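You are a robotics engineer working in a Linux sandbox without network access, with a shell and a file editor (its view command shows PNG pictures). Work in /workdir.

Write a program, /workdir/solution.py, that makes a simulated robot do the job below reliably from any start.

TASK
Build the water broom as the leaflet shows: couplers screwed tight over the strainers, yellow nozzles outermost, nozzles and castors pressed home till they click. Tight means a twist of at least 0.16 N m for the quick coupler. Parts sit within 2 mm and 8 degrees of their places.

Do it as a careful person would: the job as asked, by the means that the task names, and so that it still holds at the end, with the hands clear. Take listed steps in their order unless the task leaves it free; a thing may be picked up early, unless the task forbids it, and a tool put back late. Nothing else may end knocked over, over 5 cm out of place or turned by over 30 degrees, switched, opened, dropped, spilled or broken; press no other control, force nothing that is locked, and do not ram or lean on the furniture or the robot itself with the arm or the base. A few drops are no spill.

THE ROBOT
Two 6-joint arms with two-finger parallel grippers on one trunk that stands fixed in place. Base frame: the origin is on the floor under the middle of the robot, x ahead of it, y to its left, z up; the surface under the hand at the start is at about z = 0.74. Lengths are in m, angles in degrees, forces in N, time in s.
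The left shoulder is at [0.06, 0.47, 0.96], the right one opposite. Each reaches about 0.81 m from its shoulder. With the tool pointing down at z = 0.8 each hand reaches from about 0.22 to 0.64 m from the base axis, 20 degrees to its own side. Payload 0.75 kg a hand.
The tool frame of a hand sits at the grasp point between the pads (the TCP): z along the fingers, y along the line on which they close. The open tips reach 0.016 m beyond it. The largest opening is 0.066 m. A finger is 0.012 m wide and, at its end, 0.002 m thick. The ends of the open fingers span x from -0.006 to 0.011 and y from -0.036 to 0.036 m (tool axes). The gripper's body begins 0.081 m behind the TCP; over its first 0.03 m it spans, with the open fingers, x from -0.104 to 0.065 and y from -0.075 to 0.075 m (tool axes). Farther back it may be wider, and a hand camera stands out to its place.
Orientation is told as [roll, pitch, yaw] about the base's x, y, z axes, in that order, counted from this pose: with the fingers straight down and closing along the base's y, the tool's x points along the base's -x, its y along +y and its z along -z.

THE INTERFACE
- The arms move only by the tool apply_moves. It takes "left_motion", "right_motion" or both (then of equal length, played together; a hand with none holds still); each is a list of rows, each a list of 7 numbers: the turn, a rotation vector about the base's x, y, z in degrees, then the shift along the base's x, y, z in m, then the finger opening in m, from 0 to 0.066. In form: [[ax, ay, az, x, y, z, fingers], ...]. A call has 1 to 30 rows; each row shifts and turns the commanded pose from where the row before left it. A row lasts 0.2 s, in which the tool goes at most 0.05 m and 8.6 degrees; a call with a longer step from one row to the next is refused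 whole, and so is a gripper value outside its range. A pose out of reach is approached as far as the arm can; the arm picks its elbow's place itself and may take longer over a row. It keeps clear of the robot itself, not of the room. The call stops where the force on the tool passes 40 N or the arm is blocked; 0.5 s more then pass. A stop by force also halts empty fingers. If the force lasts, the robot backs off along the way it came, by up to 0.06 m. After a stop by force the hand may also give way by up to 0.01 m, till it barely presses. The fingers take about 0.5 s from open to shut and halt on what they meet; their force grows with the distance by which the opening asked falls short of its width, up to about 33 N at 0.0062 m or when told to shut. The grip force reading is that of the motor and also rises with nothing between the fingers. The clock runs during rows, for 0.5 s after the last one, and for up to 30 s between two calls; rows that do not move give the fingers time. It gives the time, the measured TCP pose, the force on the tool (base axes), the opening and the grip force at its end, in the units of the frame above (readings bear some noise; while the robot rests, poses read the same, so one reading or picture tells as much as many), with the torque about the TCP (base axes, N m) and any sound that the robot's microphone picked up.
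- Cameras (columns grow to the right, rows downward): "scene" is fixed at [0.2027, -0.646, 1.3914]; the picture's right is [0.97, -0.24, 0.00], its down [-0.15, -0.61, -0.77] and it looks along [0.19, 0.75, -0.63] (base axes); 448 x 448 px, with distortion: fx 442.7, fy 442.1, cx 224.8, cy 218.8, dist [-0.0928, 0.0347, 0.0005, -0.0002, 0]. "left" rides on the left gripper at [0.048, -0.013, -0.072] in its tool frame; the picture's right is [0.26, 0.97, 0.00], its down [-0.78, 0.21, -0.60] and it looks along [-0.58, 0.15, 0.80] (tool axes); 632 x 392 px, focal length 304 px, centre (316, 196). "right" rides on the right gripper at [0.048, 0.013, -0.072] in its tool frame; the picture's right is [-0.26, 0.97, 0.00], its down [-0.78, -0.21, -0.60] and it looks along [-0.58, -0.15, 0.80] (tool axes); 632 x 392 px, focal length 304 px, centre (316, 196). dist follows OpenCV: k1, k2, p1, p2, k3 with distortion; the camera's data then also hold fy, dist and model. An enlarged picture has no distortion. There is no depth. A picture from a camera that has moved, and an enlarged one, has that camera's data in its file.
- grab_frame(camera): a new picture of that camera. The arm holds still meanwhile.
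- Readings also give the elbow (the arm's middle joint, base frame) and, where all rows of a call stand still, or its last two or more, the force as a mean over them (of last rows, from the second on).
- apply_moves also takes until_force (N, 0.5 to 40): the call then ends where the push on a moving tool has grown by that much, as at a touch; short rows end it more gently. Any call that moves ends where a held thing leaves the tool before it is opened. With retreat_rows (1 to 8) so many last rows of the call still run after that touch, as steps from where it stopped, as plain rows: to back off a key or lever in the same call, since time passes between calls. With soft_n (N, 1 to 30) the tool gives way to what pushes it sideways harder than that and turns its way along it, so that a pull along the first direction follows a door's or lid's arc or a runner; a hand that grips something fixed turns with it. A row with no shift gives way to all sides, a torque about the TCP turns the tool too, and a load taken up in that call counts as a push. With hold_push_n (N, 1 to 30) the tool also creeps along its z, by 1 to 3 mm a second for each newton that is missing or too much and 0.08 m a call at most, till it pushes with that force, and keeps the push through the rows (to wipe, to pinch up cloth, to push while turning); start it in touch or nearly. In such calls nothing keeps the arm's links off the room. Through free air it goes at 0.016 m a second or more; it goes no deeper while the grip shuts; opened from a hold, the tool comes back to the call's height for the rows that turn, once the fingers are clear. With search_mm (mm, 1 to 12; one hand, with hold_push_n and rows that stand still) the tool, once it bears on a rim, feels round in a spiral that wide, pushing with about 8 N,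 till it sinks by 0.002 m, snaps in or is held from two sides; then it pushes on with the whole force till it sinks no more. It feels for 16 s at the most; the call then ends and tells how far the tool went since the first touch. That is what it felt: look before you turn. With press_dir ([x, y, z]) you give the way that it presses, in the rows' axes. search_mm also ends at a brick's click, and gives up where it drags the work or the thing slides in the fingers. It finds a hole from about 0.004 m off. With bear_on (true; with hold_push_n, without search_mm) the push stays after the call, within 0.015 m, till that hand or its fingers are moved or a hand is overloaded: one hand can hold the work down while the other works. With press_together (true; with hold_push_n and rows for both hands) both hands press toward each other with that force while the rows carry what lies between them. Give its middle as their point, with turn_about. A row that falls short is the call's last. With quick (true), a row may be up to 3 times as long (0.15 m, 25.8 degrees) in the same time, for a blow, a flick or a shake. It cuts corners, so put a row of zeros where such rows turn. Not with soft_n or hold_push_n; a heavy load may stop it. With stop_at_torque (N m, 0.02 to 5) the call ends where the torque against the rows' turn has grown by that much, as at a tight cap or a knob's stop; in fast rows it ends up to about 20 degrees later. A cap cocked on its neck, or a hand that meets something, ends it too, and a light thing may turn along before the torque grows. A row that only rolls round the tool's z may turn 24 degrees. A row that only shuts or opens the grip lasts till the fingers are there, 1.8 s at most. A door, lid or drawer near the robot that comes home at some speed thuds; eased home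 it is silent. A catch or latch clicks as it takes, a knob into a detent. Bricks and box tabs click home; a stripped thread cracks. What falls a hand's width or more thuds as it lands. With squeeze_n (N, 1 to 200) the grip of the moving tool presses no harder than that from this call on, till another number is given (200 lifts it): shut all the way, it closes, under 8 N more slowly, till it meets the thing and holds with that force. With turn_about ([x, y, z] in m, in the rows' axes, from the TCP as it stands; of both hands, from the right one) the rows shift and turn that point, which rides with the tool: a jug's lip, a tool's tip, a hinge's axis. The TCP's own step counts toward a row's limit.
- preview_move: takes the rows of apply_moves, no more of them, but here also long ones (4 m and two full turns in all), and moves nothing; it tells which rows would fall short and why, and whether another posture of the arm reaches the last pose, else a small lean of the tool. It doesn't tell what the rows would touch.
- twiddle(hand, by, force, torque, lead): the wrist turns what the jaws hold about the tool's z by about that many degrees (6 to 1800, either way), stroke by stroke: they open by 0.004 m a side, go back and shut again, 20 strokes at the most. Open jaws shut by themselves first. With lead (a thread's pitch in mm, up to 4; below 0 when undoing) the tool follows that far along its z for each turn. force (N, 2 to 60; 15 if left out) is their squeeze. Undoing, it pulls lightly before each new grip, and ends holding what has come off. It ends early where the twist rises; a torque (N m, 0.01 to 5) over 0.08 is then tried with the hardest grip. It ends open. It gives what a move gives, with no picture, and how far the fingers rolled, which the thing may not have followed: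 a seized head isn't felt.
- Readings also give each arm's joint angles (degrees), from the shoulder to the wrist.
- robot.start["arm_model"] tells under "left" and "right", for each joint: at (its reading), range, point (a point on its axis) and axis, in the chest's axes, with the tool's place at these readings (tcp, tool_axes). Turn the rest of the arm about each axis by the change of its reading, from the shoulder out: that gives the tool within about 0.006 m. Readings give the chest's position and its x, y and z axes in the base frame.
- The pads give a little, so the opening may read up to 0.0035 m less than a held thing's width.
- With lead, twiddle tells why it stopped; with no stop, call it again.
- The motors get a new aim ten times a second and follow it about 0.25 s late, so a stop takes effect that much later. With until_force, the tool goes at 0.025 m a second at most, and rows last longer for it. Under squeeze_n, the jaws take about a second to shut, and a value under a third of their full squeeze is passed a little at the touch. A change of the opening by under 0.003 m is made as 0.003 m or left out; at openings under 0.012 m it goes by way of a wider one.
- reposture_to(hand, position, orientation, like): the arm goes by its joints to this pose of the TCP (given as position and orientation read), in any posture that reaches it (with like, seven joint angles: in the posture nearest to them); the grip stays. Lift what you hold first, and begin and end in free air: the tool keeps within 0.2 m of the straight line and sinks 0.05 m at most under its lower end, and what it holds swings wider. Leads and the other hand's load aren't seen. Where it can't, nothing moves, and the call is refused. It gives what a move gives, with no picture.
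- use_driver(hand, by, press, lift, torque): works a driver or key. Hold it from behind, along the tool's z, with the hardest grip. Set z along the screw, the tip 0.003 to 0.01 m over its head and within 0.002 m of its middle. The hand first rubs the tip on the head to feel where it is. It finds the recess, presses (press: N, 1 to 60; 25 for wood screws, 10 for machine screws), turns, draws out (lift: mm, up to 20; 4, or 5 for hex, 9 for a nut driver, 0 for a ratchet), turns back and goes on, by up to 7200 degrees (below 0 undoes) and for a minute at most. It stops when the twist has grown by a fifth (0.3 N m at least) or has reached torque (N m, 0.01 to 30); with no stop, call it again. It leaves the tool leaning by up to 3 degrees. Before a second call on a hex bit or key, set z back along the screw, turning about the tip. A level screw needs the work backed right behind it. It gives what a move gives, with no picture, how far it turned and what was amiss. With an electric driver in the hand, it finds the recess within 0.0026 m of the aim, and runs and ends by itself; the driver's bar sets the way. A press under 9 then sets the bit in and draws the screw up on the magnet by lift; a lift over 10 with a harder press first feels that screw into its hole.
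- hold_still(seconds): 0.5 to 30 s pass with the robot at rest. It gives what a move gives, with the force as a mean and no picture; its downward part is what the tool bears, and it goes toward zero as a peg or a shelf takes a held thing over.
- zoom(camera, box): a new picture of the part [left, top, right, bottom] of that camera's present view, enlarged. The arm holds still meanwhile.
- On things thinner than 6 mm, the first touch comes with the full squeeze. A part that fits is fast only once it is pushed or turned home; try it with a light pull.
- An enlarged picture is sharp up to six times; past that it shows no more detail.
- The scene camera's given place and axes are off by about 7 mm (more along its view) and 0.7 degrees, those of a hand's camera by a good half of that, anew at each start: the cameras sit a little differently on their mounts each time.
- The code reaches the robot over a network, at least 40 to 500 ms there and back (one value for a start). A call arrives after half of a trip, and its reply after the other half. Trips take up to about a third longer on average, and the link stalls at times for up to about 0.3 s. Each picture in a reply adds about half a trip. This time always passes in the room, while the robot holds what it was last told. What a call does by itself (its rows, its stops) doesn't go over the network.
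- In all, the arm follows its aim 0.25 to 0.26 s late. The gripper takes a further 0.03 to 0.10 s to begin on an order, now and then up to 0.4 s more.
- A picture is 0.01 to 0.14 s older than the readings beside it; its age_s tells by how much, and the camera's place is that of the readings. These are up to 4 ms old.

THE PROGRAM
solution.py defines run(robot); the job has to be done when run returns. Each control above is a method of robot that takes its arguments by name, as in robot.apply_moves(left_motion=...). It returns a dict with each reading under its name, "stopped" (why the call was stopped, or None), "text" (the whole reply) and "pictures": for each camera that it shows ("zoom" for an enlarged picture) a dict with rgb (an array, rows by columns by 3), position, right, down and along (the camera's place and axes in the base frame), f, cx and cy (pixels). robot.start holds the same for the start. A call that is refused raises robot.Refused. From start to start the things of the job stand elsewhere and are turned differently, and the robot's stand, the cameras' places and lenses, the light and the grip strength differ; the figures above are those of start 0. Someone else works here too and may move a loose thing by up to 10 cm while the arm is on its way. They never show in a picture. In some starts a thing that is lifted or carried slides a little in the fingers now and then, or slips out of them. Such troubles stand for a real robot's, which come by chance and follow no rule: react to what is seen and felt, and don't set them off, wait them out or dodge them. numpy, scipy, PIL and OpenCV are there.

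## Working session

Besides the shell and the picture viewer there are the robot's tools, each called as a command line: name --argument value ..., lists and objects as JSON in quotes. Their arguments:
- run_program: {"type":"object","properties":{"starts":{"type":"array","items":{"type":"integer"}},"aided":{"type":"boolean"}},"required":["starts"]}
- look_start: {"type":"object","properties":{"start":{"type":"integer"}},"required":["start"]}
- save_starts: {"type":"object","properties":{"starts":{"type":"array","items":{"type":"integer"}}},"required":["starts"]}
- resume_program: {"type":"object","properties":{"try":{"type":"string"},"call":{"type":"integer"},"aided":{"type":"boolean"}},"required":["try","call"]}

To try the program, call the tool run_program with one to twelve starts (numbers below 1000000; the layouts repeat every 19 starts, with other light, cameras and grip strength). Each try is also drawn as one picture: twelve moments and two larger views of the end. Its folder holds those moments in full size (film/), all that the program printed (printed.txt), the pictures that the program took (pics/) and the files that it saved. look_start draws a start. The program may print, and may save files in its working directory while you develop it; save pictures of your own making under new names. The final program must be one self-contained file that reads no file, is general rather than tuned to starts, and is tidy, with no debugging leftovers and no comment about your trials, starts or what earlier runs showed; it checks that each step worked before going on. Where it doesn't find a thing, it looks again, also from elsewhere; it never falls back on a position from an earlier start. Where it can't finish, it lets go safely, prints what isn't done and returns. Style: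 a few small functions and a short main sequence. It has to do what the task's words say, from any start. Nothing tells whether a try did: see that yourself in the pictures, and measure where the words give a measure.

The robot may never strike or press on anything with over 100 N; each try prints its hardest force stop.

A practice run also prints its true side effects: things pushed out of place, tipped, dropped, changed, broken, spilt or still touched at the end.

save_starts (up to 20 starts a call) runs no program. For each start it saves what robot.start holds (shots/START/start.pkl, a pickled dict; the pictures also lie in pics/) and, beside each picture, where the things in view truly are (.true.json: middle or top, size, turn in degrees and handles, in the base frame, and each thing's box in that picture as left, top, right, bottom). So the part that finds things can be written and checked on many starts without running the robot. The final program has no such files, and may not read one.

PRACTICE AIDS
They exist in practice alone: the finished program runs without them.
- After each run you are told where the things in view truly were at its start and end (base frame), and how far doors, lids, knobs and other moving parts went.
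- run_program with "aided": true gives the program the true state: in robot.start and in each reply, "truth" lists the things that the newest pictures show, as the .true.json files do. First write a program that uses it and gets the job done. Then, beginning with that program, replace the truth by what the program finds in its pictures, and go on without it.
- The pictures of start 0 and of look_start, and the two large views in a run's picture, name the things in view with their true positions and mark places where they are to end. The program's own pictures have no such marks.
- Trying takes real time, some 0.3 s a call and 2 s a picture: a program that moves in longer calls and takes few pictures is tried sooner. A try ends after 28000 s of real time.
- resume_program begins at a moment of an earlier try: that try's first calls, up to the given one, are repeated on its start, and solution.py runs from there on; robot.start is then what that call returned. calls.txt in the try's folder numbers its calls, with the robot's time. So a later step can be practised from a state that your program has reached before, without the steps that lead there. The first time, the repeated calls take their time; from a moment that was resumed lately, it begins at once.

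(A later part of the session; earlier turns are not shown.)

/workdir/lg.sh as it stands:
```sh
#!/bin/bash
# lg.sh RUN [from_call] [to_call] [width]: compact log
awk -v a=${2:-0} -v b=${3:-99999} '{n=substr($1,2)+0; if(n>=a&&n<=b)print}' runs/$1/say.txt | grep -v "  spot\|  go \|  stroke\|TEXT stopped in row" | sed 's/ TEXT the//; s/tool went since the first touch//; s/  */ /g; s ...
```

```bash
cd /workdir && export OMP_NUM_THREADS=1 OPENBLAS_NUM_THREADS=1 && ./lg.sh 031_start40 668 697 170 | grep -v "stops so far"; cat ov.py; python3 ov.py 031_start40 2 1.2 696 705 687 689
```

```text
[669 1475] inhand 1.02 [-0.6 0.5 0.3 0. 0.2 0.1] w 20.7 bench True 0.68 641 12 [-0.1 -0.9 0.3 -0.8 0.4 -1.3]
[669 1475] foot [-0.5 -2.8 23.7] lean 1.2 [-0.9 0.2 -0.4]
[670 1478] aligned [-0.1 -0.1 0.7 0.4 0.4 -0.1]
[672 1493] left : [0.0025, 0.0014, -0.0159]
[674 1493] inhand 0.91 [0.9 4.2 -0.5 1.3 -0.4 -2.] w 20.6 bench True 0.72 646 1 [-0.1 0.5 -0.3 0.9 0.1 0.5]
[674 1493] foot [1.6 0.1 -16.8] lean 5.3 [-0.6 0.7 -0.4]
[676 1497] aligned [0.4 -1.1 2.9 -0.8 -0.3 -0.8]
[678 1516] left : [0.0017, 0.001, -0.0001]
[681 1517] inhand 0.85 [-0.1 -0.8 0. -1.8 0.3 2.6] w 20.6 bench True 0.7 510 3 [0.2 0.7 0.1 0.4 -0.7 0.3]
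[681 1517] foot [5. 0.5 -35.2] lean 1.0 [-2.2 0.3 1.3]
[685 1525] aligned [0.5 -0.3 2.1 -0.3 0.4 -0.7]
[687 1540] left : [0.0047, 0.0017, -0.0329]
[689 1540] inhand 0.89 [-0.1 -0.3 0.1 -0.2 0.1 0.2] w 20.6 bench True 0.7 509 1 [0. 0.4 -0.1 0.1 -0.1 -0.4]
[689 1540] foot [5.7 0.2 -35.8] lean 1.1 [-1.7 1.8 3.6]
[693 1548] aligned [0.3 -0.1 -0.3 -0.1 0.5 0.5]
[695 1555] left : [0.0013, 0.0015, -0.0327]
[697 1555] inhand 0.9 [0. 0.5 -0. 0.3 -0. -0.3] w 20.6 bench True 0.67 487 12 [0.5 1. 0.6 0.6 -0.2 0.3]
[697 1555] foot [4.2 0.5 -35.6] lean 1.0 [-0.8 -0.4 4.1]
# overlay: python3 ov.py RUN cols scale n... ; uses the state logged at the NEXT call (after the fit)
import sys
from dev import *
from scene import *
KN={k.name:k for k in KINDS}
def over(run,ns,later=1):
    L={e[2]['n']:e for e in load(run,False)}; out=[]
    for n in ns:
        k,r=L[n][1:3]; p=list(r['pictures'].values())[0]; p['rgb']=cv2.imdecode(p['jpg'],1); pic=Picture(p); hand=k['camera']
        m=n
        while L[m][0]!='apply_moves' and m+1 in L and L[m+1][0]!='grab_frame': m+=1
        tool,q,mount,w,held,grip=L[m][2]['arms'][hand]; C=tool@mount
        things=[(BENCH,inv(C))]
        scr=[(fingers_shape(w),inv(mount),MM)]
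        if held: scr.append((KN[held].shape,inv(mount)@grip,0))
        tr=[Trace(pic,things,np.zeros(3),scr)]
        if held: tr.append(Trace(pic,[(KN[held].shape,inv(mount)@grip)],np.zeros(3),scr[:1]))
        im=np.ascontiguousarray(draw(pic,tr)); cv2.putText(im,str(n),(4,16),0,0.6,(0,255,255),2); out.append(im)
    return out
if __name__=='__main__':
    a=sys.argv; tile(over(a[1],[int(x) for x in a[4:]]),'v/a.png',int(a[2]),float(a[3]))Traceback (most recent call last):
  File "/workdir/ov.py", line 21, in <module>
    a=sys.argv; tile(over(a[1],[int(x) for x in a[4:]]),'v/a.png',int(a[2]),float(a[3]))
                     ~~~~^^^^^^^^^^^^^^^^^^^^^^^^^^^^^^
  File "/workdir/ov.py", line 9, in over
    k,r=L[n][1:3]; p=list(r['pictures'].values())[0]; p['rgb']=cv2.imdecode(p['jpg'],1); pic=Picture(p); hand=k['camera']
                     ~~~~~~~~~~~~~~~~~~~~~~~~~~~~^^^
IndexError: list index out of range
```

View /workdir/v/a.png

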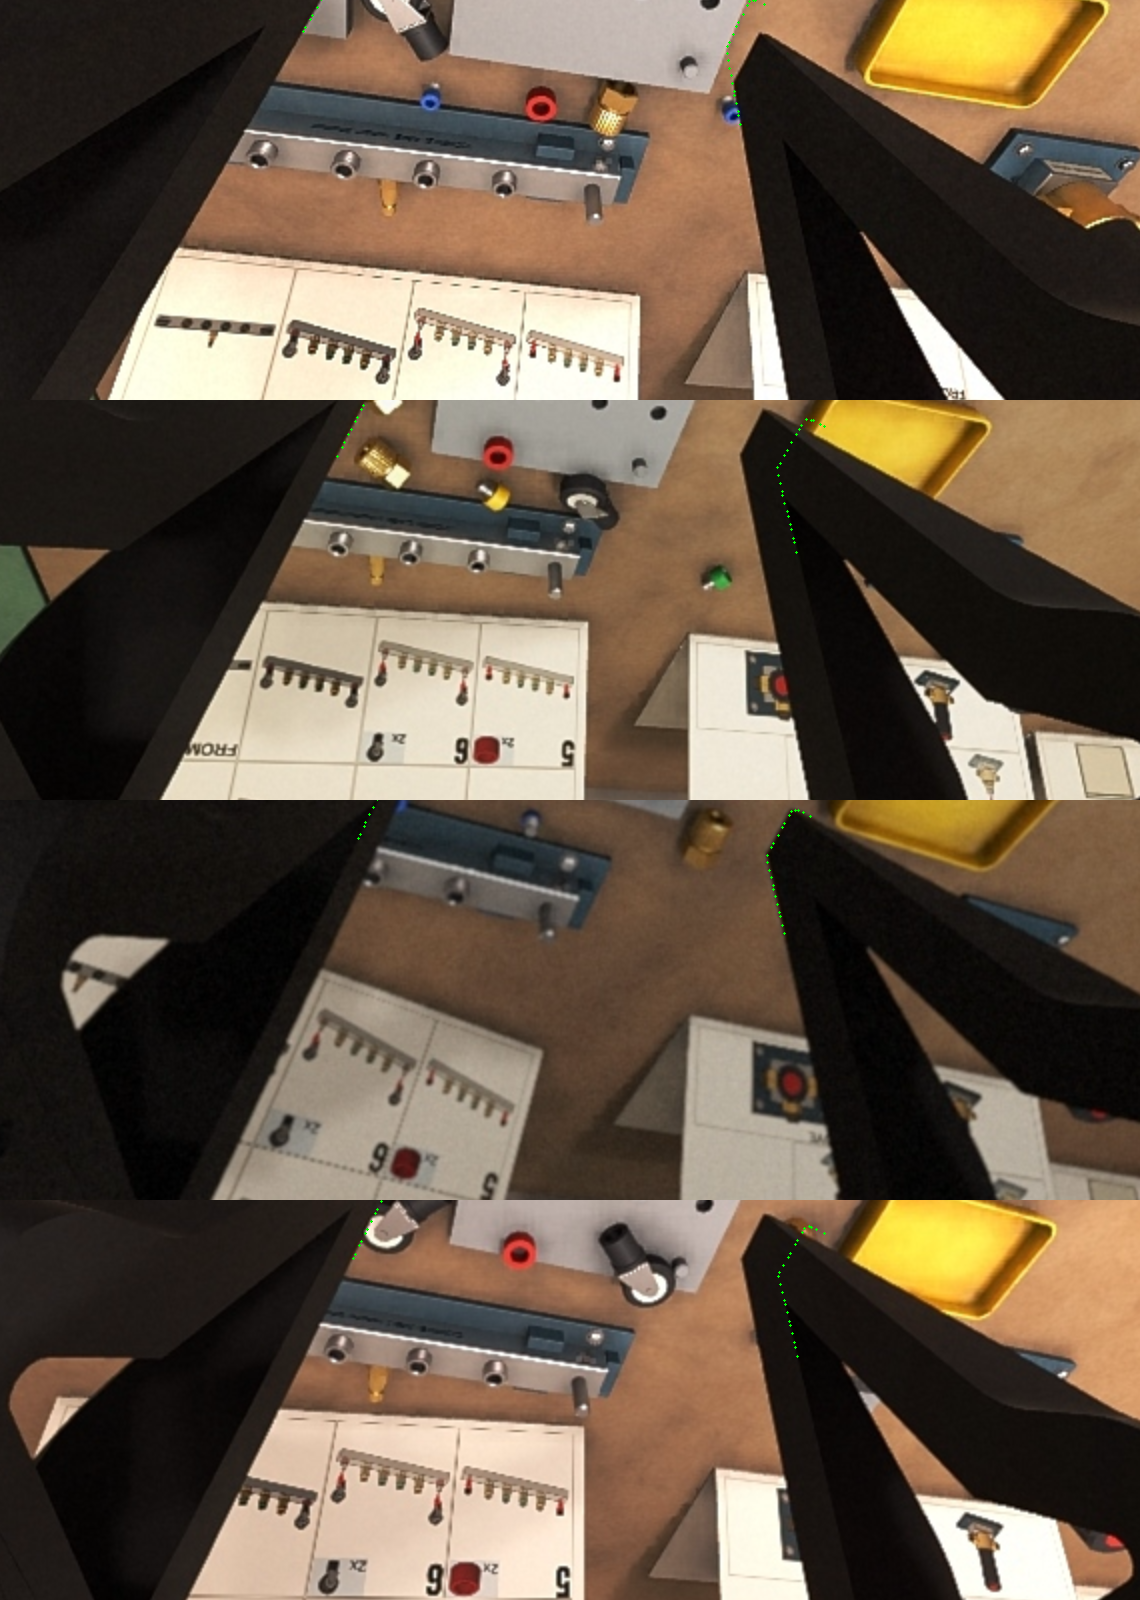

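```bash
cd /workdir && ls && wc -l geo.py models.py see.py arm.py scene.py plan.py task.py work.py rec.py main.py && cat mk.sh && cat arm.py
```

```text
an1.py
an2.py
an3.py
an4.py
an5.py
an6.py
an7.py
an8.py
arm.py
b.txt
ba.py
bak3
bak5
barcal.py
barcal2.py
barcal3.pkl
barcal3.py
barviews.pkl
build.py
ck.py
dev.py
e1.py
e2.py
e3.py
e4.py
e5.py
e6.py
e7.py
e8.py
e9.py
fing.py
geo.py
k1.py
k2.py
k3.py
lay.py
lg.sh
lib0.py
lib1.py
main.py
mk.sh
models.py
mont.py
ov.py
ov1.py
ov2.py
partcal.py
partcal2.py
partcal3.py
partviews.pkl
partviews2.pkl
pics
plan.py
r1.txt
r4.txt
rec.py
reg1.py
reg2.py
reg_011_start1.pkl
reg_011_start4.pkl
runs
scene.py
see.py
shots
show.py
sim.py
sm.sh
solution.py
start0
t1.pkl
t1.py
t10.py
t11.py
t12.py
t13.py
t14.py
t15.py
t16.py
t17.py
t18.py
t19.py
t2.pkl
t2.py
t20.py
t21.py
t22.py
t3.py
t4.py
t5.py
t6.py
t7.py
t8.py
t9.py
task.py
top.py
v
work.py
zooms.pkl
  286 geo.py
  115 models.py
   84 see.py
  230 arm.py
  237 scene.py
  283 plan.py
  122 task.py
  327 work.py
   43 rec.py
   35 main.py
 1762 total
#!/bin/bash
cd /workdir && python3 build.py geo.py models.py see.py arm.py scene.py plan.py task.py work.py rec.py "$@" && python3 -c "import ast;ast.parse(open('solution.py').read())"
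from see import *


# ---------------------------------------------------------------- the arms

UPPER_ARM, FOREARM, HAND = 0.306, 0.300, 0.1997
WIDE = 0.066
SAG = 0.005
JOINT_LOW, JOINT_HIGH = np.array([-120, -50, 27, -172, 6, -172]), np.array([120, 78, 160, 172, 122, 172])
DOWN = np.diag([-1.0, 1, -1])
SLACK = np.array([0.3, 0.65, 0.3, 0.15, 0.15, 0.3]) * DEG
STIFFNESS = np.array([150, 350, 380, 50, 55, 30])
TRUNK, TRUNK_RADIUS = np.array([-0.05, 0, -0.18]), 0.165
FIRST_DOUBT = np.r_[np.array([1, 0.7, 0.9, 2.5, 2, 2.5, 0.4, 0.4, 1.2]) * DEG, 0.025, 0.025, 0.004, spread(0.6, 2).diagonal()]
JITTER = np.array([0.1, 0.12, 0.12, 0.1, 0.1, 0.15]) * DEG


def forward(q):
    """The tool's pose from the shoulder."""
    R = turn(UP * q[0]) @ turn(EY * q[1])
    elbow = UPPER_ARM * R[:, 2]
    R = R @ turn(EY * q[2])
    wrist = elbow + FOREARM * R[:, 2]
    R = R @ turn(UP * q[3]) @ turn(EY * q[4]) @ turn(UP * q[5])
    return pose(wrist + HAND * R[:, 2], R)


def inverse(T):
    """The joint angles for a tool pose, with the elbow up and the wrist bent forward."""
    v = T[:3, 3] - HAND * T[:3, 2]
    bend = np.arccos(np.clip((v @ v - UPPER_ARM ** 2 - FOREARM ** 2) / (2 * UPPER_ARM * FOREARM), -1, 1))
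    lift = angle(v, UP) - np.arctan2(FOREARM * np.sin(bend), UPPER_ARM + FOREARM * np.cos(bend))
    waist = np.arctan2(v[1], v[0])
    R = (turn(UP * waist) @ turn(EY * (lift + bend))).T @ T[:3, :3]
    return np.array([waist, lift, bend, np.arctan2(R[1, 2], R[0, 2]), np.arccos(np.clip(R[2, 2], -1, 1)),
                     np.arctan2(R[2, 1], -R[2, 0])])


def tool_axes(azimuth, tilt):
    """The tool leaning from straight down toward azimuth, with its camera underneath."""
    return turn(UP * azimuth) @ turn(-EY * tilt) @ DOWN


class Arm:
    """One arm. Its poses are in the bench's frame. What its camera sees of the bench teaches it where its shoulder
    is (root), how its joints and its hand are off their readings (offsets, bias), and what error is left just now."""

    def __init__(self, robot, hand):
        self.robot, self.hand = robot, hand
        self.side = 1 if hand == "left" else -1
        self.shoulder = np.array([0.06, 0.47 * self.side, 0.96])
        self.root, self.offsets, self.bias = pose(self.shoulder - UP * 0.74), np.zeros(6), np.eye(4)
        self.doubt, self.error, self.lag = np.diag(FIRST_DOUBT ** 2), np.zeros(6), np.zeros(6)
        self.opening, self.held, self.grip, self.parked, self.clicks = WIDE, None, None, False, 0
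        self.table = None
        self.take_in(robot.start)
        self.aim = self.q
        first = Picture(robot.start["pictures"][hand])
        self.told_mount = inv(forward(self.q)) @ shifted(first.read, -self.shoulder)
        self.mount = find_mount(first, self.told_mount, self.width)

    def take_in(self, reply):
        axes = Rotation.from_euler("xyz", reply[self.hand + "_orientation"], degrees=True).as_matrix() @ DOWN
        self.q = inverse(pose(reply[self.hand + "_position"] - self.shoulder, axes))
        self.width, self.reply = reply[self.hand + "_width"], reply

    @property
    def tool(self):
        return self.pose_at(self.q)

    @property
    def camera(self):
        return self.tool @ self.mount

    def pose_at(self, q):
        return nudged(self.root @ forward(q + self.offsets) @ self.bias, self.error)

    def joints(self, T):
        return inverse(inv(self.root) @ nudged(T, -self.error) @ inv(self.bias)) - self.offsets

    def jacobian(self):
        tool = self.tool
        return np.array([gap(self.pose_at(self.q + d * 1e-4), tool) / 1e-4 for d in np.eye(6)]).T

    def sensitivity(self):
        """How the tool moves with the offsets, the root and the bias."""
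        tool, by_root = self.tool, np.eye(6)
        by_root[3:, :3] = np.cross(np.eye(3), tool[:3, 3] - self.root[:3, 3]).T
        return np.c_[self.jacobian(), by_root, np.kron(np.eye(2), tool[:3, :3])]

    def sway(self):
        """How far the tool may be from where it is reckoned to be."""
        J = self.sensitivity()
        return np.linalg.cholesky(J @ self.doubt @ J.T + spread(0.6, 2) ** 2)

    def learn(self, tool, information=None):
        """Takes in where the tool was seen to be, by a Kalman step if the sighting's information is given."""
        self.error = np.zeros(6)
        if information is not None:
            J = self.sensitivity()
            noise = np.linalg.inv(information + np.eye(6)) + spread(0.5, 1.3) ** 2
            gain = self.doubt @ J.T @ np.linalg.inv(J @ self.doubt @ J.T + noise)
            step = gain @ gap(tool, self.tool)
            self.offsets, self.root = self.offsets + step[:6], nudged(self.root, step[6:12])
            self.bias = self.bias @ nudged(np.eye(4), step[12:])
            self.doubt = self.doubt - gain @ J @ self.doubt + np.diag(FIRST_DOUBT ** 2) * 1e-4
        self.error = gap(tool, self.tool)

    def bearing(self, point):
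        return np.arctan2(*(point - self.root[:3, 3])[1::-1])

    def ease(self, T):
        """How many degrees the joints keep from their limits, a stretched elbow and a straight wrist at T,
        or how many mm the gripper keeps from the trunk, whichever is less."""
        q = self.joints(T) / DEG
        out, _, up = (apply(T, BODY_CORNERS) - self.root[:3, 3] - TRUNK).T
        return min(np.minimum(q - JOINT_LOW, JOINT_HIGH - q).min(), (np.hypot(out, up.clip(0)).min() - TRUNK_RADIUS) / MM)

    def send(self, rows, **options):
        """Plays rows, and tells whether all were played. A stop leaves the aim where the hand is, which is too low."""
        self.parked = False
        for i in range(0, len(rows), 30):
            self.take_in(self.robot.apply_moves(**{self.hand + "_motion": rows[i:i + 30]}, **options))
            self.clicks += any(word in str(self.reply.get("heard")) for word in ("snap", "click"))
            if self.reply["stopped"]:
                self.aim, self.lag = self.q, self.joints(shifted(self.tool, -UP * SAG)) - self.q
                return False
        return True

    def follow(self, path, rest=False, onward=False):
        """Goes through path, a list of joint angles, or of finger openings to take up on the way. Each aim leads
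        by the joint's slack the way it is moving; with rest it is taken back at the end, lest the joint creep on.
        With onward it counts from the last aim, which a hand that bears on something has not reached."""
        q, lag, aims = self.aim if onward else self.q, self.lag, []
        aim, rows = forward(q + lag), []
        lag = lag.clip(-SLACK, SLACK)
        for step in path if np.ndim(path[0]) else [q] + path:
            if np.ndim(step):
                lag, q = np.where(np.abs(step - q) > 0.01 * DEG, np.sign(step - q) * SLACK, lag), step
            else:
                self.opening = float(step)
            aims.append((q + lag, self.opening))
        if rest:
            aims, lag = aims + [aims[-1], aims[-1], (q, self.opening)], 0 * lag
        for angles, opening in aims:
            step, aim = gap(forward(angles), aim), forward(angles)
            n = int(max(np.linalg.norm(step[:3]) / (8.5 * DEG), np.linalg.norm(step[3:]) / 0.049)) + 1
            rows += [[*(step[:3] / DEG / n).tolist(), *(step[3:] / n).tolist(), opening]] * n
        self.aim, self.lag = q, lag
        return self.send(rows)

    def seek(self):
        """Lowers a held part, feeling round for its hole, till it bears. A search that runs out keeps pushing;
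        a stop on force ends that."""
        self.follow(self.line(shifted(self.tool, -UP * 0.004), 0.0021))
        if self.send([[0.0] * 7] * 10, hold_push_n=3, search_mm=4, press_dir=[0, 0, -1]):
            self.send([[0, 0, 0, 0, 0, -0.004, 0]] * 5, until_force=1)

    def bear(self, T, point, force):
        """Stays at T and presses straight down through point, aiming each joint as far on as it will give."""
        load = np.r_[np.cross(point - T[:3, 3], -UP), -UP] * force
        aim = self.joints(T) + self.jacobian().T @ load / STIFFNESS
        return self.follow([(self.aim + aim) / 2, aim, aim], onward=True)

    def twist(self, point):
        """The torque on the tool about the upright through point."""
        force, torque = (np.array(self.reply[f"{self.hand}_{name}"]) for name in ("force", "torque"))
        return (torque + np.cross(self.tool[:3, 3] - point, force))[2]

    def line(self, T, step=0.02, start=None):
        """A straight path to T."""
        start = self.tool if start is None else start
        way = gap(T, start)
        n = int(max(np.linalg.norm(way[:3]) / (7 * DEG), np.linalg.norm(way[3:]) / step)) + 1
        return [self.joints(nudged(start, way * k / n)) for k in range(1, n + 1)]

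    def swing(self, q0, q1):
        """A path by the joints from q0 to q1."""
        poses = [forward(q) for q in np.linspace(q0, q1, 9)]
        steps = np.array([gap(a, b) for a, b in zip(poses[1:], poses)])
        n = int(8 * max(np.linalg.norm(steps[:, :3], axis=1).max() / (8 * DEG),
                        np.linalg.norm(steps[:, 3:], axis=1).max() / 0.04)) + 1
        return list(np.linspace(q0, q1, n + 1)[1:])

    def travel(self, T, ceiling, opening=None):
        """A path to T that rises over the height ceiling, takes up the opening, crosses, and comes straight down."""
        body = hand_points(self.opening)[::3]
        if self.held:
            body = np.r_[body, apply(self.grip, np.vstack(self.held.kind.shape.corners))]

        def shortfall(pose_):
            return max(0, ceiling - apply(pose_, body)[:, 2].min())

        up, over = (shifted(P, UP * shortfall(P)) for P in (self.tool, T))
        across = self.swing(self.joints(up), self.joints(over))
        for q in across[:-1]:
            P = self.pose_at(q)
            q[1] -= shortfall(P) / np.linalg.norm(P[:3, 3] - self.root[:3, 3])
        return self.line(up, 0.025) + [opening] * (opening is not None) + across + self.line(T, 0.02, over)

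    def correction(self, T, tolerance):
        """How far off T the tool is, in tolerances, and the joint angles that should do better. A big joint
        steps too coarsely for small errors, so it is left alone where the others can do without it."""
        miss, J, options = gap(T, self.tool) / tolerance, self.jacobian() / tolerance[:, None], []
        for big in np.ndindex(2, 2, 2):
            A = J * np.r_[big, 1, 1, 1]
            step = np.linalg.solve(A.T @ A + np.eye(6) / (8 * DEG) ** 2, A.T @ miss)
            options.append((np.sum((miss - A @ step) ** 2) + np.sum((A * JITTER) ** 2), self.q + step))
        return np.abs(miss).max(), min(options, key=lambda o: o[0])[1]

    def settle(self, T, tolerance, tries=5):
        for _ in range(tries):
            miss, q = self.correction(T, tolerance)
            if miss < 1:
                return True
            self.follow([q], rest=True)
        return self.correction(T, tolerance)[0] < 1

    def picture(self):
        pic = Picture(self.robot.grab_frame(camera=self.hand)["pictures"][self.hand])
        self.q = inverse(shifted(pic.read @ inv(self.told_mount), -self.shoulder))
        return pic

    def enlarged(self, pic, point, radius):
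        """An enlarged part of the present view pic, round a ball."""
        seen = apply(inv(self.camera), point)
        half = np.clip(radius * pic.f / max(seen[2], 0.02) / pic.size[1], 1 / 12, 1 / 2) * pic.size
        middle = np.clip(pic.project(seen), half, pic.size - half)
        box = [int(round(v)) for v in (*(middle - half), *(middle + half))]
        return Picture(self.robot.zoom(camera=self.hand, box=box)["pictures"]["zoom"])
```

```bash
cd /workdir && cat geo.py models.py see.py
```

```text
import collections
import functools
import itertools

import cv2
import numpy as np
from scipy.spatial import ConvexHull
from scipy.spatial.transform import Rotation

MM = 1e-3
DEG = np.pi / 180
EX, EY, UP = np.eye(3)


# ---------------------------------------------------------------- rigid poses (4 x 4 matrices)

def unit(v):
    return v / np.maximum(np.linalg.norm(v, axis=-1, keepdims=True), 1e-12)


def turn(rotvec):
    return cv2.Rodrigues(np.asarray(rotvec, float))[0]


def rotvec(R):
    return Rotation.from_matrix(R).as_rotvec()


def angle(a, b):
    return np.arccos(np.clip(np.dot(unit(a), unit(b)), -1, 1))


def pose(p=(0, 0, 0), R=np.eye(3)):
    T = np.eye(4)
    T[:3, :3], T[:3, 3] = R, p
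    return T


def inv(T):
    return pose(-T[:3, :3].T @ T[:3, 3], T[:3, :3].T)


def apply(T, pts):
    return np.asarray(pts) @ T[:3, :3].T + T[:3, 3]


def shifted(T, d):
    return pose(T[:3, 3] + d, T[:3, :3])


def nudged(T, x):
    """T turned by x[:3] about its own origin and shifted by x[3:], both in the outer axes."""
    return pose(T[:3, 3] + x[3:], turn(x[:3]) @ T[:3, :3])


def gap(A, B):
    """The nudge that takes B to A."""
    return np.r_[rotvec(A[:3, :3] @ B[:3, :3].T), A[:3, 3] - B[:3, 3]]


def about(point, rv):
    """The rotation rv about a point."""
    R = turn(rv)
    return pose(point - R @ point, R)


def frame(p, z, x=EX):
    """A pose at p with the given z axis and its x axis as near x as can be."""
    z = unit(np.asarray(z, float))
    y = np.cross(z, x)
    y = unit(y if np.linalg.norm(y) > 1e-3 else np.cross(z, EY))
    return pose(p, np.c_[np.cross(y, z), y, z])


def heading(a):
    return np.array([np.cos(a), np.sin(a), 0.0])


# ---------------------------------------------------------------- shapes

def circle(r, z, n=24, at=(0, 0), phase=0.0):
    a = phase + np.arange(n) * 2 * np.pi / n
    return np.c_[at[0] + r * np.cos(a), at[1] + r * np.sin(a), np.full(n, z)]


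class Shape:
    """Convex solids, and the edges by which they are known in a picture. Built in mm, kept in m."""

    def __init__(self, step=1.5):
        self.step = step
        self.solids, self.corners, self.tubes = [], [], []
        self.pts, self.dirs = np.zeros((0, 3)), np.zeros((0, 3))

    def solid(self, corners):
        corners = np.asarray(corners, float) * MM
        self.solids.append(np.unique(ConvexHull(corners).equations.round(7), axis=0))
        self.corners.append(corners)
        return self

    def mark(self, pts, dirs):
        self.pts, self.dirs = np.r_[self.pts, pts * MM], np.r_[self.dirs, unit(dirs)]
        return self

    def line(self, a, b, n=None):
        a, b = np.array(a, float), np.array(b, float)
        n = n or max(2, round(np.linalg.norm(b - a) / self.step))
        return self.mark(a + np.outer((np.arange(n) + 0.5) / n, b - a), np.tile(b - a, (n, 1)))

    def ring(self, r, z, at=(0, 0), T=np.eye(4)):
        n = max(16, round(2 * np.pi * r / self.step))
        return self.mark(apply(T, circle(r, z, n, at)), circle(1, 0, n, phase=np.pi / 2) @ T[:3, :3].T)

    def lathe(self, profile, rings=(), at=(0, 0), T=np.eye(4)):
        """A convex turned solid with the profile [(r, z), ...]; rings are the (r, z) of its sharp edges."""
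        self.solid(apply(T, np.vstack([circle(r, z, 20, at) for r, z in profile])))
        for (r0, z0), (r1, z1) in zip(profile, profile[1:]):
            if r0 == r1:
                self.tubes.append((*apply(T, [(*at, z0), (*at, z1)]) * MM, r0 * MM))
        for r, z in rings:
            self.ring(r, z, at, T)
        return self

    def prism(self, bottom, top, rims=(0, 1), sides=True):
        bottom, top = np.array(bottom, float), np.array(top, float)
        self.solid(np.r_[bottom, top])
        for i in range(len(top)):
            for k in rims:
                self.line((bottom, top)[k][i - 1], (bottom, top)[k][i])
            if sides:
                self.line(bottom[i], top[i])
        return self

    def box(self, xs, ys, zs, **kw):
        plan = [(xs[0], ys[0]), (xs[1], ys[0]), (xs[1], ys[1]), (xs[0], ys[1])]
        return self.prism(*([(*c, z) for c in plan] for z in zs), **kw)

    def edges(self, eye):
        """Points and directions of the sharp edges and of the outlines seen from eye."""
        pts, dirs = [self.pts], [self.dirs]
        for a, b, r in self.tubes:
            axis, n = unit(b - a), max(2, round(np.linalg.norm(b - a) / MM / self.step))
            out = eye - a - axis * ((eye - a) @ axis)
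            cos = r / max(np.linalg.norm(out), 1e-9)
            if cos < 0.9:
                for side in (-1, 1):
                    rim = r * (cos * unit(out) + side * np.sqrt(1 - cos * cos) * np.cross(axis, unit(out)))
                    pts.append(a + rim + np.outer((np.arange(n) + 0.5) / n, b - a))
                    dirs.append(np.tile(axis, (n, 1)))
        return np.vstack(pts), np.vstack(dirs)

    def hides(self, pts, eye, grow=-0.1 * MM):
        """Which points lie behind a solid, seen from eye."""
        hidden = np.zeros(len(pts), bool)
        for planes in self.solids:
            start = planes[:, :3] @ eye + planes[:, 3] - grow
            rate = (pts - eye) @ planes[:, :3].T
            t = -start / np.where(np.abs(rate) < 1e-12, 1e-12, rate)
            enter = np.where(rate < 0, t, 0).max(1)
            hidden |= enter < np.where(rate >= 0, t, 1).min(1).clip(None, 1)
        return hidden

    def distance(self, pts):
        """Roughly how far each point is from the shape; below 0 inside."""
        return np.min([(pts @ p[:, :3].T + p[:, 3]).max(1) for p in self.solids], axis=0)


# ---------------------------------------------------------------- pictures and edge fitting

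class Picture:
    """A pinhole picture; its camera frame has x to the right, y down and z along the view."""

    def __init__(self, data):
        self.rgb, self.f, self.centre = np.asarray(data["rgb"]), data["f"], np.array([data["cx"], data["cy"]]) - 0.5
        axes = Rotation.from_matrix(np.c_[data["right"], data["down"], data["along"]]).as_matrix()
        self.read = pose(data["position"], axes)
        self.size = np.array(self.rgb.shape[1::-1])
        self.smooth = cv2.GaussianBlur(self.rgb.astype(np.float32), (0, 0), 0.8)
        self.nearest = None

    def project(self, pts):
        return self.centre + self.f * pts[..., :2] / np.maximum(pts[..., 2:], 1e-3)

    def ray(self, uv):
        uv = (np.asarray(uv, float) - self.centre) / self.f
        return np.concatenate([uv, np.ones_like(uv[..., :1])], -1)

    def inside(self, uv, border=3):
        return ((uv > border) & (uv < self.size - 1 - border)).all(-1)

    def sample(self, uv, image=None):
        flat = uv.reshape(len(uv), -1, 2).astype(np.float32)
        out = cv2.remap(self.smooth if image is None else image, flat, None, cv2.INTER_LINEAR,
                        borderMode=cv2.BORDER_REPLICATE)
        return out.reshape(uv.shape[:-1] + out.shape[2:])

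    def nearest_edges(self):
        """For eight directions and every pixel, the nearest edge pixel of about that direction."""
        if self.nearest is None:
            gx, gy = (cv2.Sobel(np.sqrt(self.smooth + 8) * 20, cv2.CV_32F, *d) for d in ((1, 0), (0, 1)))
            best = np.argmax(gx * gx + gy * gy, 2)[..., None]
            gx, gy = (np.take_along_axis(g, best, 2)[..., 0] for g in (gx, gy))
            edge = cv2.Canny(gx.astype(np.int16), gy.astype(np.int16), 20, 40, L2gradient=True) > 0
            way = np.arctan2(gy, gx) * 8 / np.pi
            self.nearest = np.full((8, *edge.shape, 2), -999, np.int16)
            for k in range(8):
                mask = edge & (np.abs((way - k + 4) % 8 - 4) < 0.9)
                if mask.any():
                    labels = cv2.distanceTransformWithLabels((~mask).astype(np.uint8), cv2.DIST_L2, 3,
                                                             labelType=cv2.DIST_LABEL_PIXEL)[1]
                    self.nearest[k] = np.argwhere(mask)[:, ::-1][labels - 1]
        return self.nearest


class Trace:
    """The visible edge points of posed shapes in one picture, and how they move with a nudge about pivot."""

    def __init__(self, pic, things, pivot, screens=(), spacing=3.0):
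        pts, dirs, steps = [], [], []
        for shape, T in things:
            p, d = shape.edges(inv(T)[:3, 3])
            pts.append(apply(T, p))
            dirs.append(d @ T[:3, :3].T)
            steps.append(np.full(len(p), shape.step * MM))
        pts, dirs, steps = np.vstack(pts), np.vstack(dirs), np.concatenate(steps)
        uv = pic.project(pts)
        along = pic.project(pts + dirs * steps[:, None]) - uv
        dense = np.cumsum(np.minimum(np.linalg.norm(along, axis=1) / spacing, 1)) // 1
        keep = np.flatnonzero((np.diff(dense, prepend=0) > 0) & pic.inside(uv) & (pts[:, 2] > 0.02))
        for shape, T, grow in [(*t, -0.1 * MM) for t in things] + list(screens):
            keep = keep[~shape.hides(apply(inv(T), pts[keep]), inv(T)[:3, 3], grow)]
        self.pic, self.pts, self.uv = pic, pts[keep], uv[keep]
        self.along = unit(along[keep])
        self.normal = self.along[:, ::-1] * [-1, 1]
        moves = np.concatenate([np.cross(np.eye(3)[:, None], self.pts - pivot),
                                np.broadcast_to(np.eye(3)[:, None], (3, len(keep), 3))])
        depth = self.pts[:, 2:]
        self.flow = (pic.f * (moves[..., :2] - moves[..., 2:] * self.pts[:, :2] / depth) / depth).transpose(1, 2, 0)
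        self.rate = np.einsum("nc,nck->nk", self.normal, self.flow)

    def chamfer(self, xs):
        """For a batch of nudges: the way across to the nearest like edge, and the distance to it."""
        uv = self.uv + np.einsum("nck,mk->mnc", self.flow, xs, optimize=True)
        cell = np.clip(np.rint(uv).astype(int), 0, self.pic.size - 1)
        way = np.rint(np.arctan2(self.normal[:, 1], self.normal[:, 0]) * 8 / np.pi).astype(int) % 8
        d = self.pic.nearest_edges()[way, cell[..., 1], cell[..., 0]] - uv
        return (d * self.normal).sum(2), np.sqrt((d * d).sum(2))

    def peaks(self, reach):
        """Places and strengths of the edges that cross each point's normal within reach pixels."""
        offsets = np.arange(-reach - 2, reach + 3)
        strip = (self.uv[:, None, None] + offsets[:, None, None] * self.normal[:, None, None]
                 + np.array([-1.5, 0, 1.5])[:, None] * self.along[:, None, None])
        colour = np.sqrt(self.pic.sample(strip) + 8).mean(2) * 20
        slope = np.linalg.norm(colour[:, 2:] - colour[:, :-2], axis=2) / 2
        before, mid, after = slope[:, :-2], slope[:, 1:-1], slope[:, 2:]
        fine = (after - before) / np.maximum(2 * (2 * mid - before - after), 1e-6)
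        return offsets[2:-2] + fine.clip(-0.5, 0.5), ((mid >= before) & (mid > after)) * mid ** 2 / (mid ** 2 + 30)


def search(trace, spread, tries=120):
    """The nudge within about spread (a 6 x k matrix of standard deviations) that lays the trace on edges."""
    rate = trace.rate @ spread
    z = np.random.default_rng(0).normal(size=(tries, spread.shape[1]))
    z[0] = 0
    for sigma in (8, 8, 6, 5, 4, 3, 3, 2, 2, 1.5):
        across, far = trace.chamfer(z @ spread.T)
        w = 0.05 / sigma ** 2 / (1 + (far / sigma) ** 2) ** 2
        H = (w[:, None] * rate.T) @ rate + np.eye(z.shape[1])
        z += np.linalg.solve(H, ((w * across) @ rate - z)[..., None])[..., 0]
    far = trace.chamfer(z @ spread.T)[1]
    return spread @ z[np.argmax(np.exp(-far ** 2 / 4.5).sum(1) - 0.004 * len(rate) * (z * z).sum(1))]


def polish(traces, spread, so_far, reach):
    """Sub-pixel fit. Gives the nudge, the share of points that found an edge, and the fit's information."""
    rate = np.vstack([t.rate for t in traces])
    places, strength = (np.vstack(v) for v in zip(*(t.peaks(reach) for t in traces)))
    A, z0, z = rate @ spread, np.linalg.pinv(spread) @ so_far, np.zeros(spread.shape[1])
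    for sigma in np.geomspace(reach / 2, 0.8, 8):
        miss = places - (A @ z)[:, None]
        like = strength * np.exp(-0.5 * (miss / sigma) ** 2)
        share = like / (like.sum(1, keepdims=True) + 0.15)
        w = share.sum(1) * 0.2 / sigma ** 2
        z += np.linalg.solve((A.T * w) @ A + np.eye(len(z)), A.T @ (share * miss).sum(1) * 0.2 / sigma ** 2 - z - z0)
    found = (strength * (np.abs(places - (A @ z)[:, None]) < 1.5)).max(1)
    return spread @ z, found.mean(), (rate.T * w) @ rate
from geo import *


# ---------------------------------------------------------------- the things, in mm; a part's z is up when it is fitted

def chamfered(r, z0, z1, c0, c1):
    return [(r - c0, z0), (r, z0 + c0), (r, z1 - c1), (r - c1, z1)]


def strainer_shape():
    stem, head = [(3.5, 0), (4.7, 1.3), (4.7, 11)], chamfered(6.7, 11, 20.2, 0.2, 1)
    return Shape(0.7).lathe(stem, stem[:2]).lathe(head, [*head[1:], (3.45, 20.2)])


def coupler_shape():
    shape = Shape(0.9).prism(circle(14, 0, 6), circle(14, 12.85, 6)).ring(9.1, 0)
    shape.lathe([(10.9, 12.85), (10.9, 16.75)], [(10.9, 12.85)])
    return shape.lathe([(12.85, 16.75), (12.85, 34.8), (12.2, 35.5)], [(12.85, 16.75), (12.2, 35.5), (6.85, 35.5)])


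def nozzle_shape():
    plug, head = [(4.3, 0), (5.5, 1.2), (5.5, 13)], chamfered(10.5, 13, 26.15, 0.85, 1)
    return Shape(0.8).lathe(plug, [*plug, (5.5, 5.15), (5.5, 8.2)]).lathe(head, [*head, (8.3, 26.15)])


def spacer_shape():
    body = [(10.9, 0), (10.9, 13.7)]
    return Shape(0.8).lathe(body, [*body, (6.37, 0), (6.37, 13.7)])


def castor_shape():
    shape = Shape(1.2).lathe([(10.9, 0), (10.9, 21.2)], [(10.9, 0), (7.05, 0)])
    shape.lathe([(12.4, 21.2), (12.4, 25.3)], [(12.4, 21.2)])
    tyre = chamfered(19, -8.45, 8.45, 2.5, 2.5)
    shape.lathe(tyre, [*tyre[1:3], (12, -8.45), (12, 8.45)], T=pose((3, 0, 48.25), turn(EX * np.pi / 2)))
    shape.box((-10.95, 10.95), (-11.4, 11.4), (25.3, 27.3), rims=(0,), sides=False)
    cheek = [(-10.95, 27.3), (10.95, 27.3), (8.8, 50.5), (3, 55.8), (-2.8, 50.5)]
    for side in (-1, 1):
        shape.prism(*([(x, side * y, z) for x, z in cheek] for y in (8.45, 11.4)), rims=(1,), sides=False)
    return shape


PORTS, PINS = (-84.3, -28.1, 28.1, 84.3), (-150, 150)
BAR_TOP, PORT_TOP, PIN_TOP = 33, 44.8, 65.9


def bench_shape():
    """The bar in its fixture and what stands round it. The origin is on the table under the bar's middle."""
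    shape = Shape(1.5).box((-35.6, 36.4), (-189.7, 189.7), (0, 6.3))
    shape.box((-14.9, 14.9), (-168.7, 168.7), (6.3, BAR_TOP), rims=()).line((14.9, -168, BAR_TOP), (14.9, 168, BAR_TOP))
    for side in (-1, 1):
        shape.line((-14, side * 168.7, BAR_TOP), (14, side * 168.7, BAR_TOP))
        shape.box((-14.9, 14.9), (side * 170.5, side * 181.3), (6.3, 21.2))
        for front in (-1, 1):
            shape.box((front * 15.7, front * 26.1), (side * 104.5, side * 132), (6.3, 21.2))
    for y in PORTS:
        port = [(8.6, BAR_TOP), (8.6, PORT_TOP - 1.1), (8.3, PORT_TOP - 0.85)]
        shape.lathe(port, [port[0], (7.6, PORT_TOP), (5.15, PORT_TOP - 0.8)], (0, y))
    for y in PINS:
        pin = [(5.9, BAR_TOP), (5.9, PIN_TOP - 1.6), (4.45, PIN_TOP)]
        shape.lathe(pin, pin, (0, y))
    for side in (-1, 1):
        shape.box((-180.8, -88.7), (side * 33, side * 217), (0, 17))
        shape.lathe([(5, 17), (5, 29)], [(5, 17)], (-110.5, side * 194))
        for y in (56, 102, 148, 194):
            shape.ring(5.3, 17, (-158.6, side * y))
    shape.box((-27, 17), (377, 421), (0, 20))
    return shape


def finger_section(opening, back):
    """The corners (x, y, z) of the cross-section of the +y finger so many mm behind its tip."""
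    k, inner = min(back, 72) / 16, 0.515 * opening / MM - 0.1
    near, far, y0, y1 = 6 + 3.3 * k, -4.3 - 5 * k, inner + 1.25 * k, inner + 1.65 + 6.6 * k
    return np.array([(x, y, 16 - back) for x, y in ((near, y0), (far, y0), (far, y1), (near, y1))])


def fingers_shape(opening):
    shape = Shape(0.7)
    for side in (-1, 1):
        tip, mid, root = (finger_section(opening, back) * [1, side, 1] for back in (0, 16, 72))
        shape.solid(np.r_[tip, root + np.outer([1, 0, 0, 1], [4, 0, 0])]).line(tip[0], tip[3], 4).line(tip[0], tip[1], 12)
        shape.line(tip[1], mid[1], 20).line(tip[3], mid[3], 20)
    return shape


def surroundings_shape():
    """Room to stay out of: scrap dish, piston, valve, brass inlet and leaflets."""
    shape = Shape()
    for xs, ys, top in (((-212, -117), (310, 458), 28), ((-15, 5), (389, 409), 110), ((-110, 10), (465, 620), 150),
                        ((15, 60), (-10, 10), 32)):
        shape.solid([(x, y, z) for x in xs for y in ys for z in (0, top)])
    return shape.solid([(x, y, z) for x, z in ((60, 0), (160, 280), (400, 0)) for y in (-300, 700)])


BODY = (((-30, -75, -115), (30, 75, -81)), ((28, -27, -98), (66, 27, -68)), ((-105, -25, -145), (-30, 25, -90)),
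        ((-35, -40, -230), (35, 40, -115)))


BODY_CORNERS = np.array([corner for box in BODY for corner in itertools.product(*zip(*box))]) * MM


def hand_points(opening):
    """Points all over the gripper, in the tool's frame."""
    pts = []
    for back in (0, 2, 5, 9, 14, 20, 27, 35, 44, 54, 65, 76, 88):
        corners = finger_section(opening, back)
        for a, b in zip(corners, np.roll(corners, 1, 0)):
            row = np.linspace(a, b, int(np.linalg.norm(b - a) / (3 + back / 10)) + 2)[1:]
            pts += [row, row * [1, -1, 1]]
    for lo, hi in BODY:
        axes = [np.linspace(a, b, int((b - a) / 12) + 2) for a, b in zip(lo, hi)]
        block = np.stack(np.meshgrid(*axes), -1).reshape(-1, 3)
        pts.append(block[(np.isclose(block, lo) | np.isclose(block, hi)).any(1)])
    return np.vstack(pts) * MM
from models import *


def spread(turning, shifting):
    return np.diag(np.r_[np.ones(3) * turning * DEG, np.ones(3) * shifting * MM])


def fit(pics, things, T, freedom, screens=(), rough=True, reaches=(6, 3)):
    """Fits things, posed relative to T in the camera's frame, to the pictures' edges.
    Gives the pose, the share of edge points that were found, their number, and the fit's information."""
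    def traces(x):
        moved = nudged(T, x)
        found = [Trace(pic, [(s, moved @ A) for s, A in things], moved[:3, 3], screens) for pic in pics]
        return [t for t in found if len(t.uv) >= 10]

    x, share, information = np.zeros(6), 0.0, np.zeros((6, 6))
    for reach in [None] * rough + list(reaches):
        seen = traces(x)
        if not seen:
            return T, 0.0, 0, information
        if reach is None:
            x = search(seen[-1], freedom)
        else:
            step, share, information = polish(seen, freedom, x, reach)
            x = x + step
    return nudged(T, x), share, sum(len(t.uv) for t in seen), information


def find_mount(pic, told, opening):
    """Where the camera truly sits on the gripper, from its view of the black fingertips.
    Gives the share of their edge points that were found, and the camera's pose."""
    shape, T = fingers_shape(opening), inv(told)
    trace = Trace(pic, [(shape, T)], np.zeros(3))
    inward = pic.sample(trace.uv[:, None] + 2 * trace.normal[:, None], outline(pic, shape.corners, T).astype(np.float32))
    outward = trace.normal * np.where(inward > 0.5, -3, 3)
    shifts = np.array(list(itertools.product(np.arange(-14, 14, 0.7), np.arange(-14, 14, 0.7), np.arange(-18, 18, 1.5)))) * MM
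    light, scores = np.log(pic.smooth.max(2) + 10), []
    for some in np.array_split(shifts, 16):
        uv = pic.project(trace.pts + some[:, None])
        scores.append((pic.sample(uv + outward, light) - pic.sample(uv - outward, light)).clip(-0.7, 0.7).mean(1))
    T, share, _, _ = fit([pic], [(shape, np.eye(4))], shifted(T, shifts[np.argmax(np.concatenate(scores))]),
                         spread(0.1, 3), rough=False, reaches=(3, 3))
    return share, inv(T)


def likeliest(pic, camera, shape, poses, shifts, free, count, sigma=3.0):
    """Of the poses, each moved by each of the shifts, so many unlike ones that lie best on the picture's edges.
    free marks the pixels that the fingers do not hide."""
    found = []
    for T in poses:
        eye = apply(inv(T), camera[:3, 3])
        pts, dirs = shape.edges(eye)
        keep = np.arange(0, len(pts), len(pts) // 500 + 1)
        keep = keep[~shape.hides(pts[keep], eye)]
        seen = inv(camera) @ T
        pts, dirs = apply(seen, pts[keep]), dirs[keep] @ seen[:3, :3].T
        along = pic.project(pts + dirs * MM) - pic.project(pts)
        way = np.rint(np.arctan2(along[:, 0], -along[:, 1]) * 8 / np.pi).astype(int) % 8
        uv = pic.project(pts + (shifts @ camera[:3, :3])[:, None])
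        u, v = np.moveaxis(np.clip(np.rint(uv).astype(int), 0, pic.size - 1), 2, 0)
        far = ((pic.nearest_edges()[way, v, u] - uv) ** 2).sum(2)
        score = ((np.exp(-far / (2 * sigma ** 2)) - 0.3) * (free[v, u] & pic.inside(uv))).mean(1)
        found += [(score[k], shifted(T, shifts[k])) for k in np.argsort(-score)[:5 * count]]
    best = []
    for score, T in sorted(found, key=lambda f: -f[0]):
        if len(best) < count and all(np.abs(gap(T, B) / spread(25, 15).diagonal()).max() > 1 for B in best):
            best.append(T)
    return best


def outline(pic, solids, T, grow=0):
    """The pixels that convex solids, posed by T in the camera's frame, cover."""
    mask = np.zeros(pic.rgb.shape[:2], np.uint8)
    for corners in solids:
        pts = apply(T, corners)
        if pts[:, 2].max() > 0.01:
            hull = cv2.convexHull(np.rint(pic.project(pts).clip(-2e4, 2e4)).astype(np.int32))
            cv2.fillConvexPoly(mask, hull, 1)
    return cv2.dilate(mask, np.ones((2 * grow + 1,) * 2, np.uint8)) > 0


def grid(xs, ys, step):
    x, y = np.meshgrid(np.arange(*xs, step), np.arange(*ys, step))
    return np.c_[x.ravel(), y.ravel(), 0 * x.ravel()]
```

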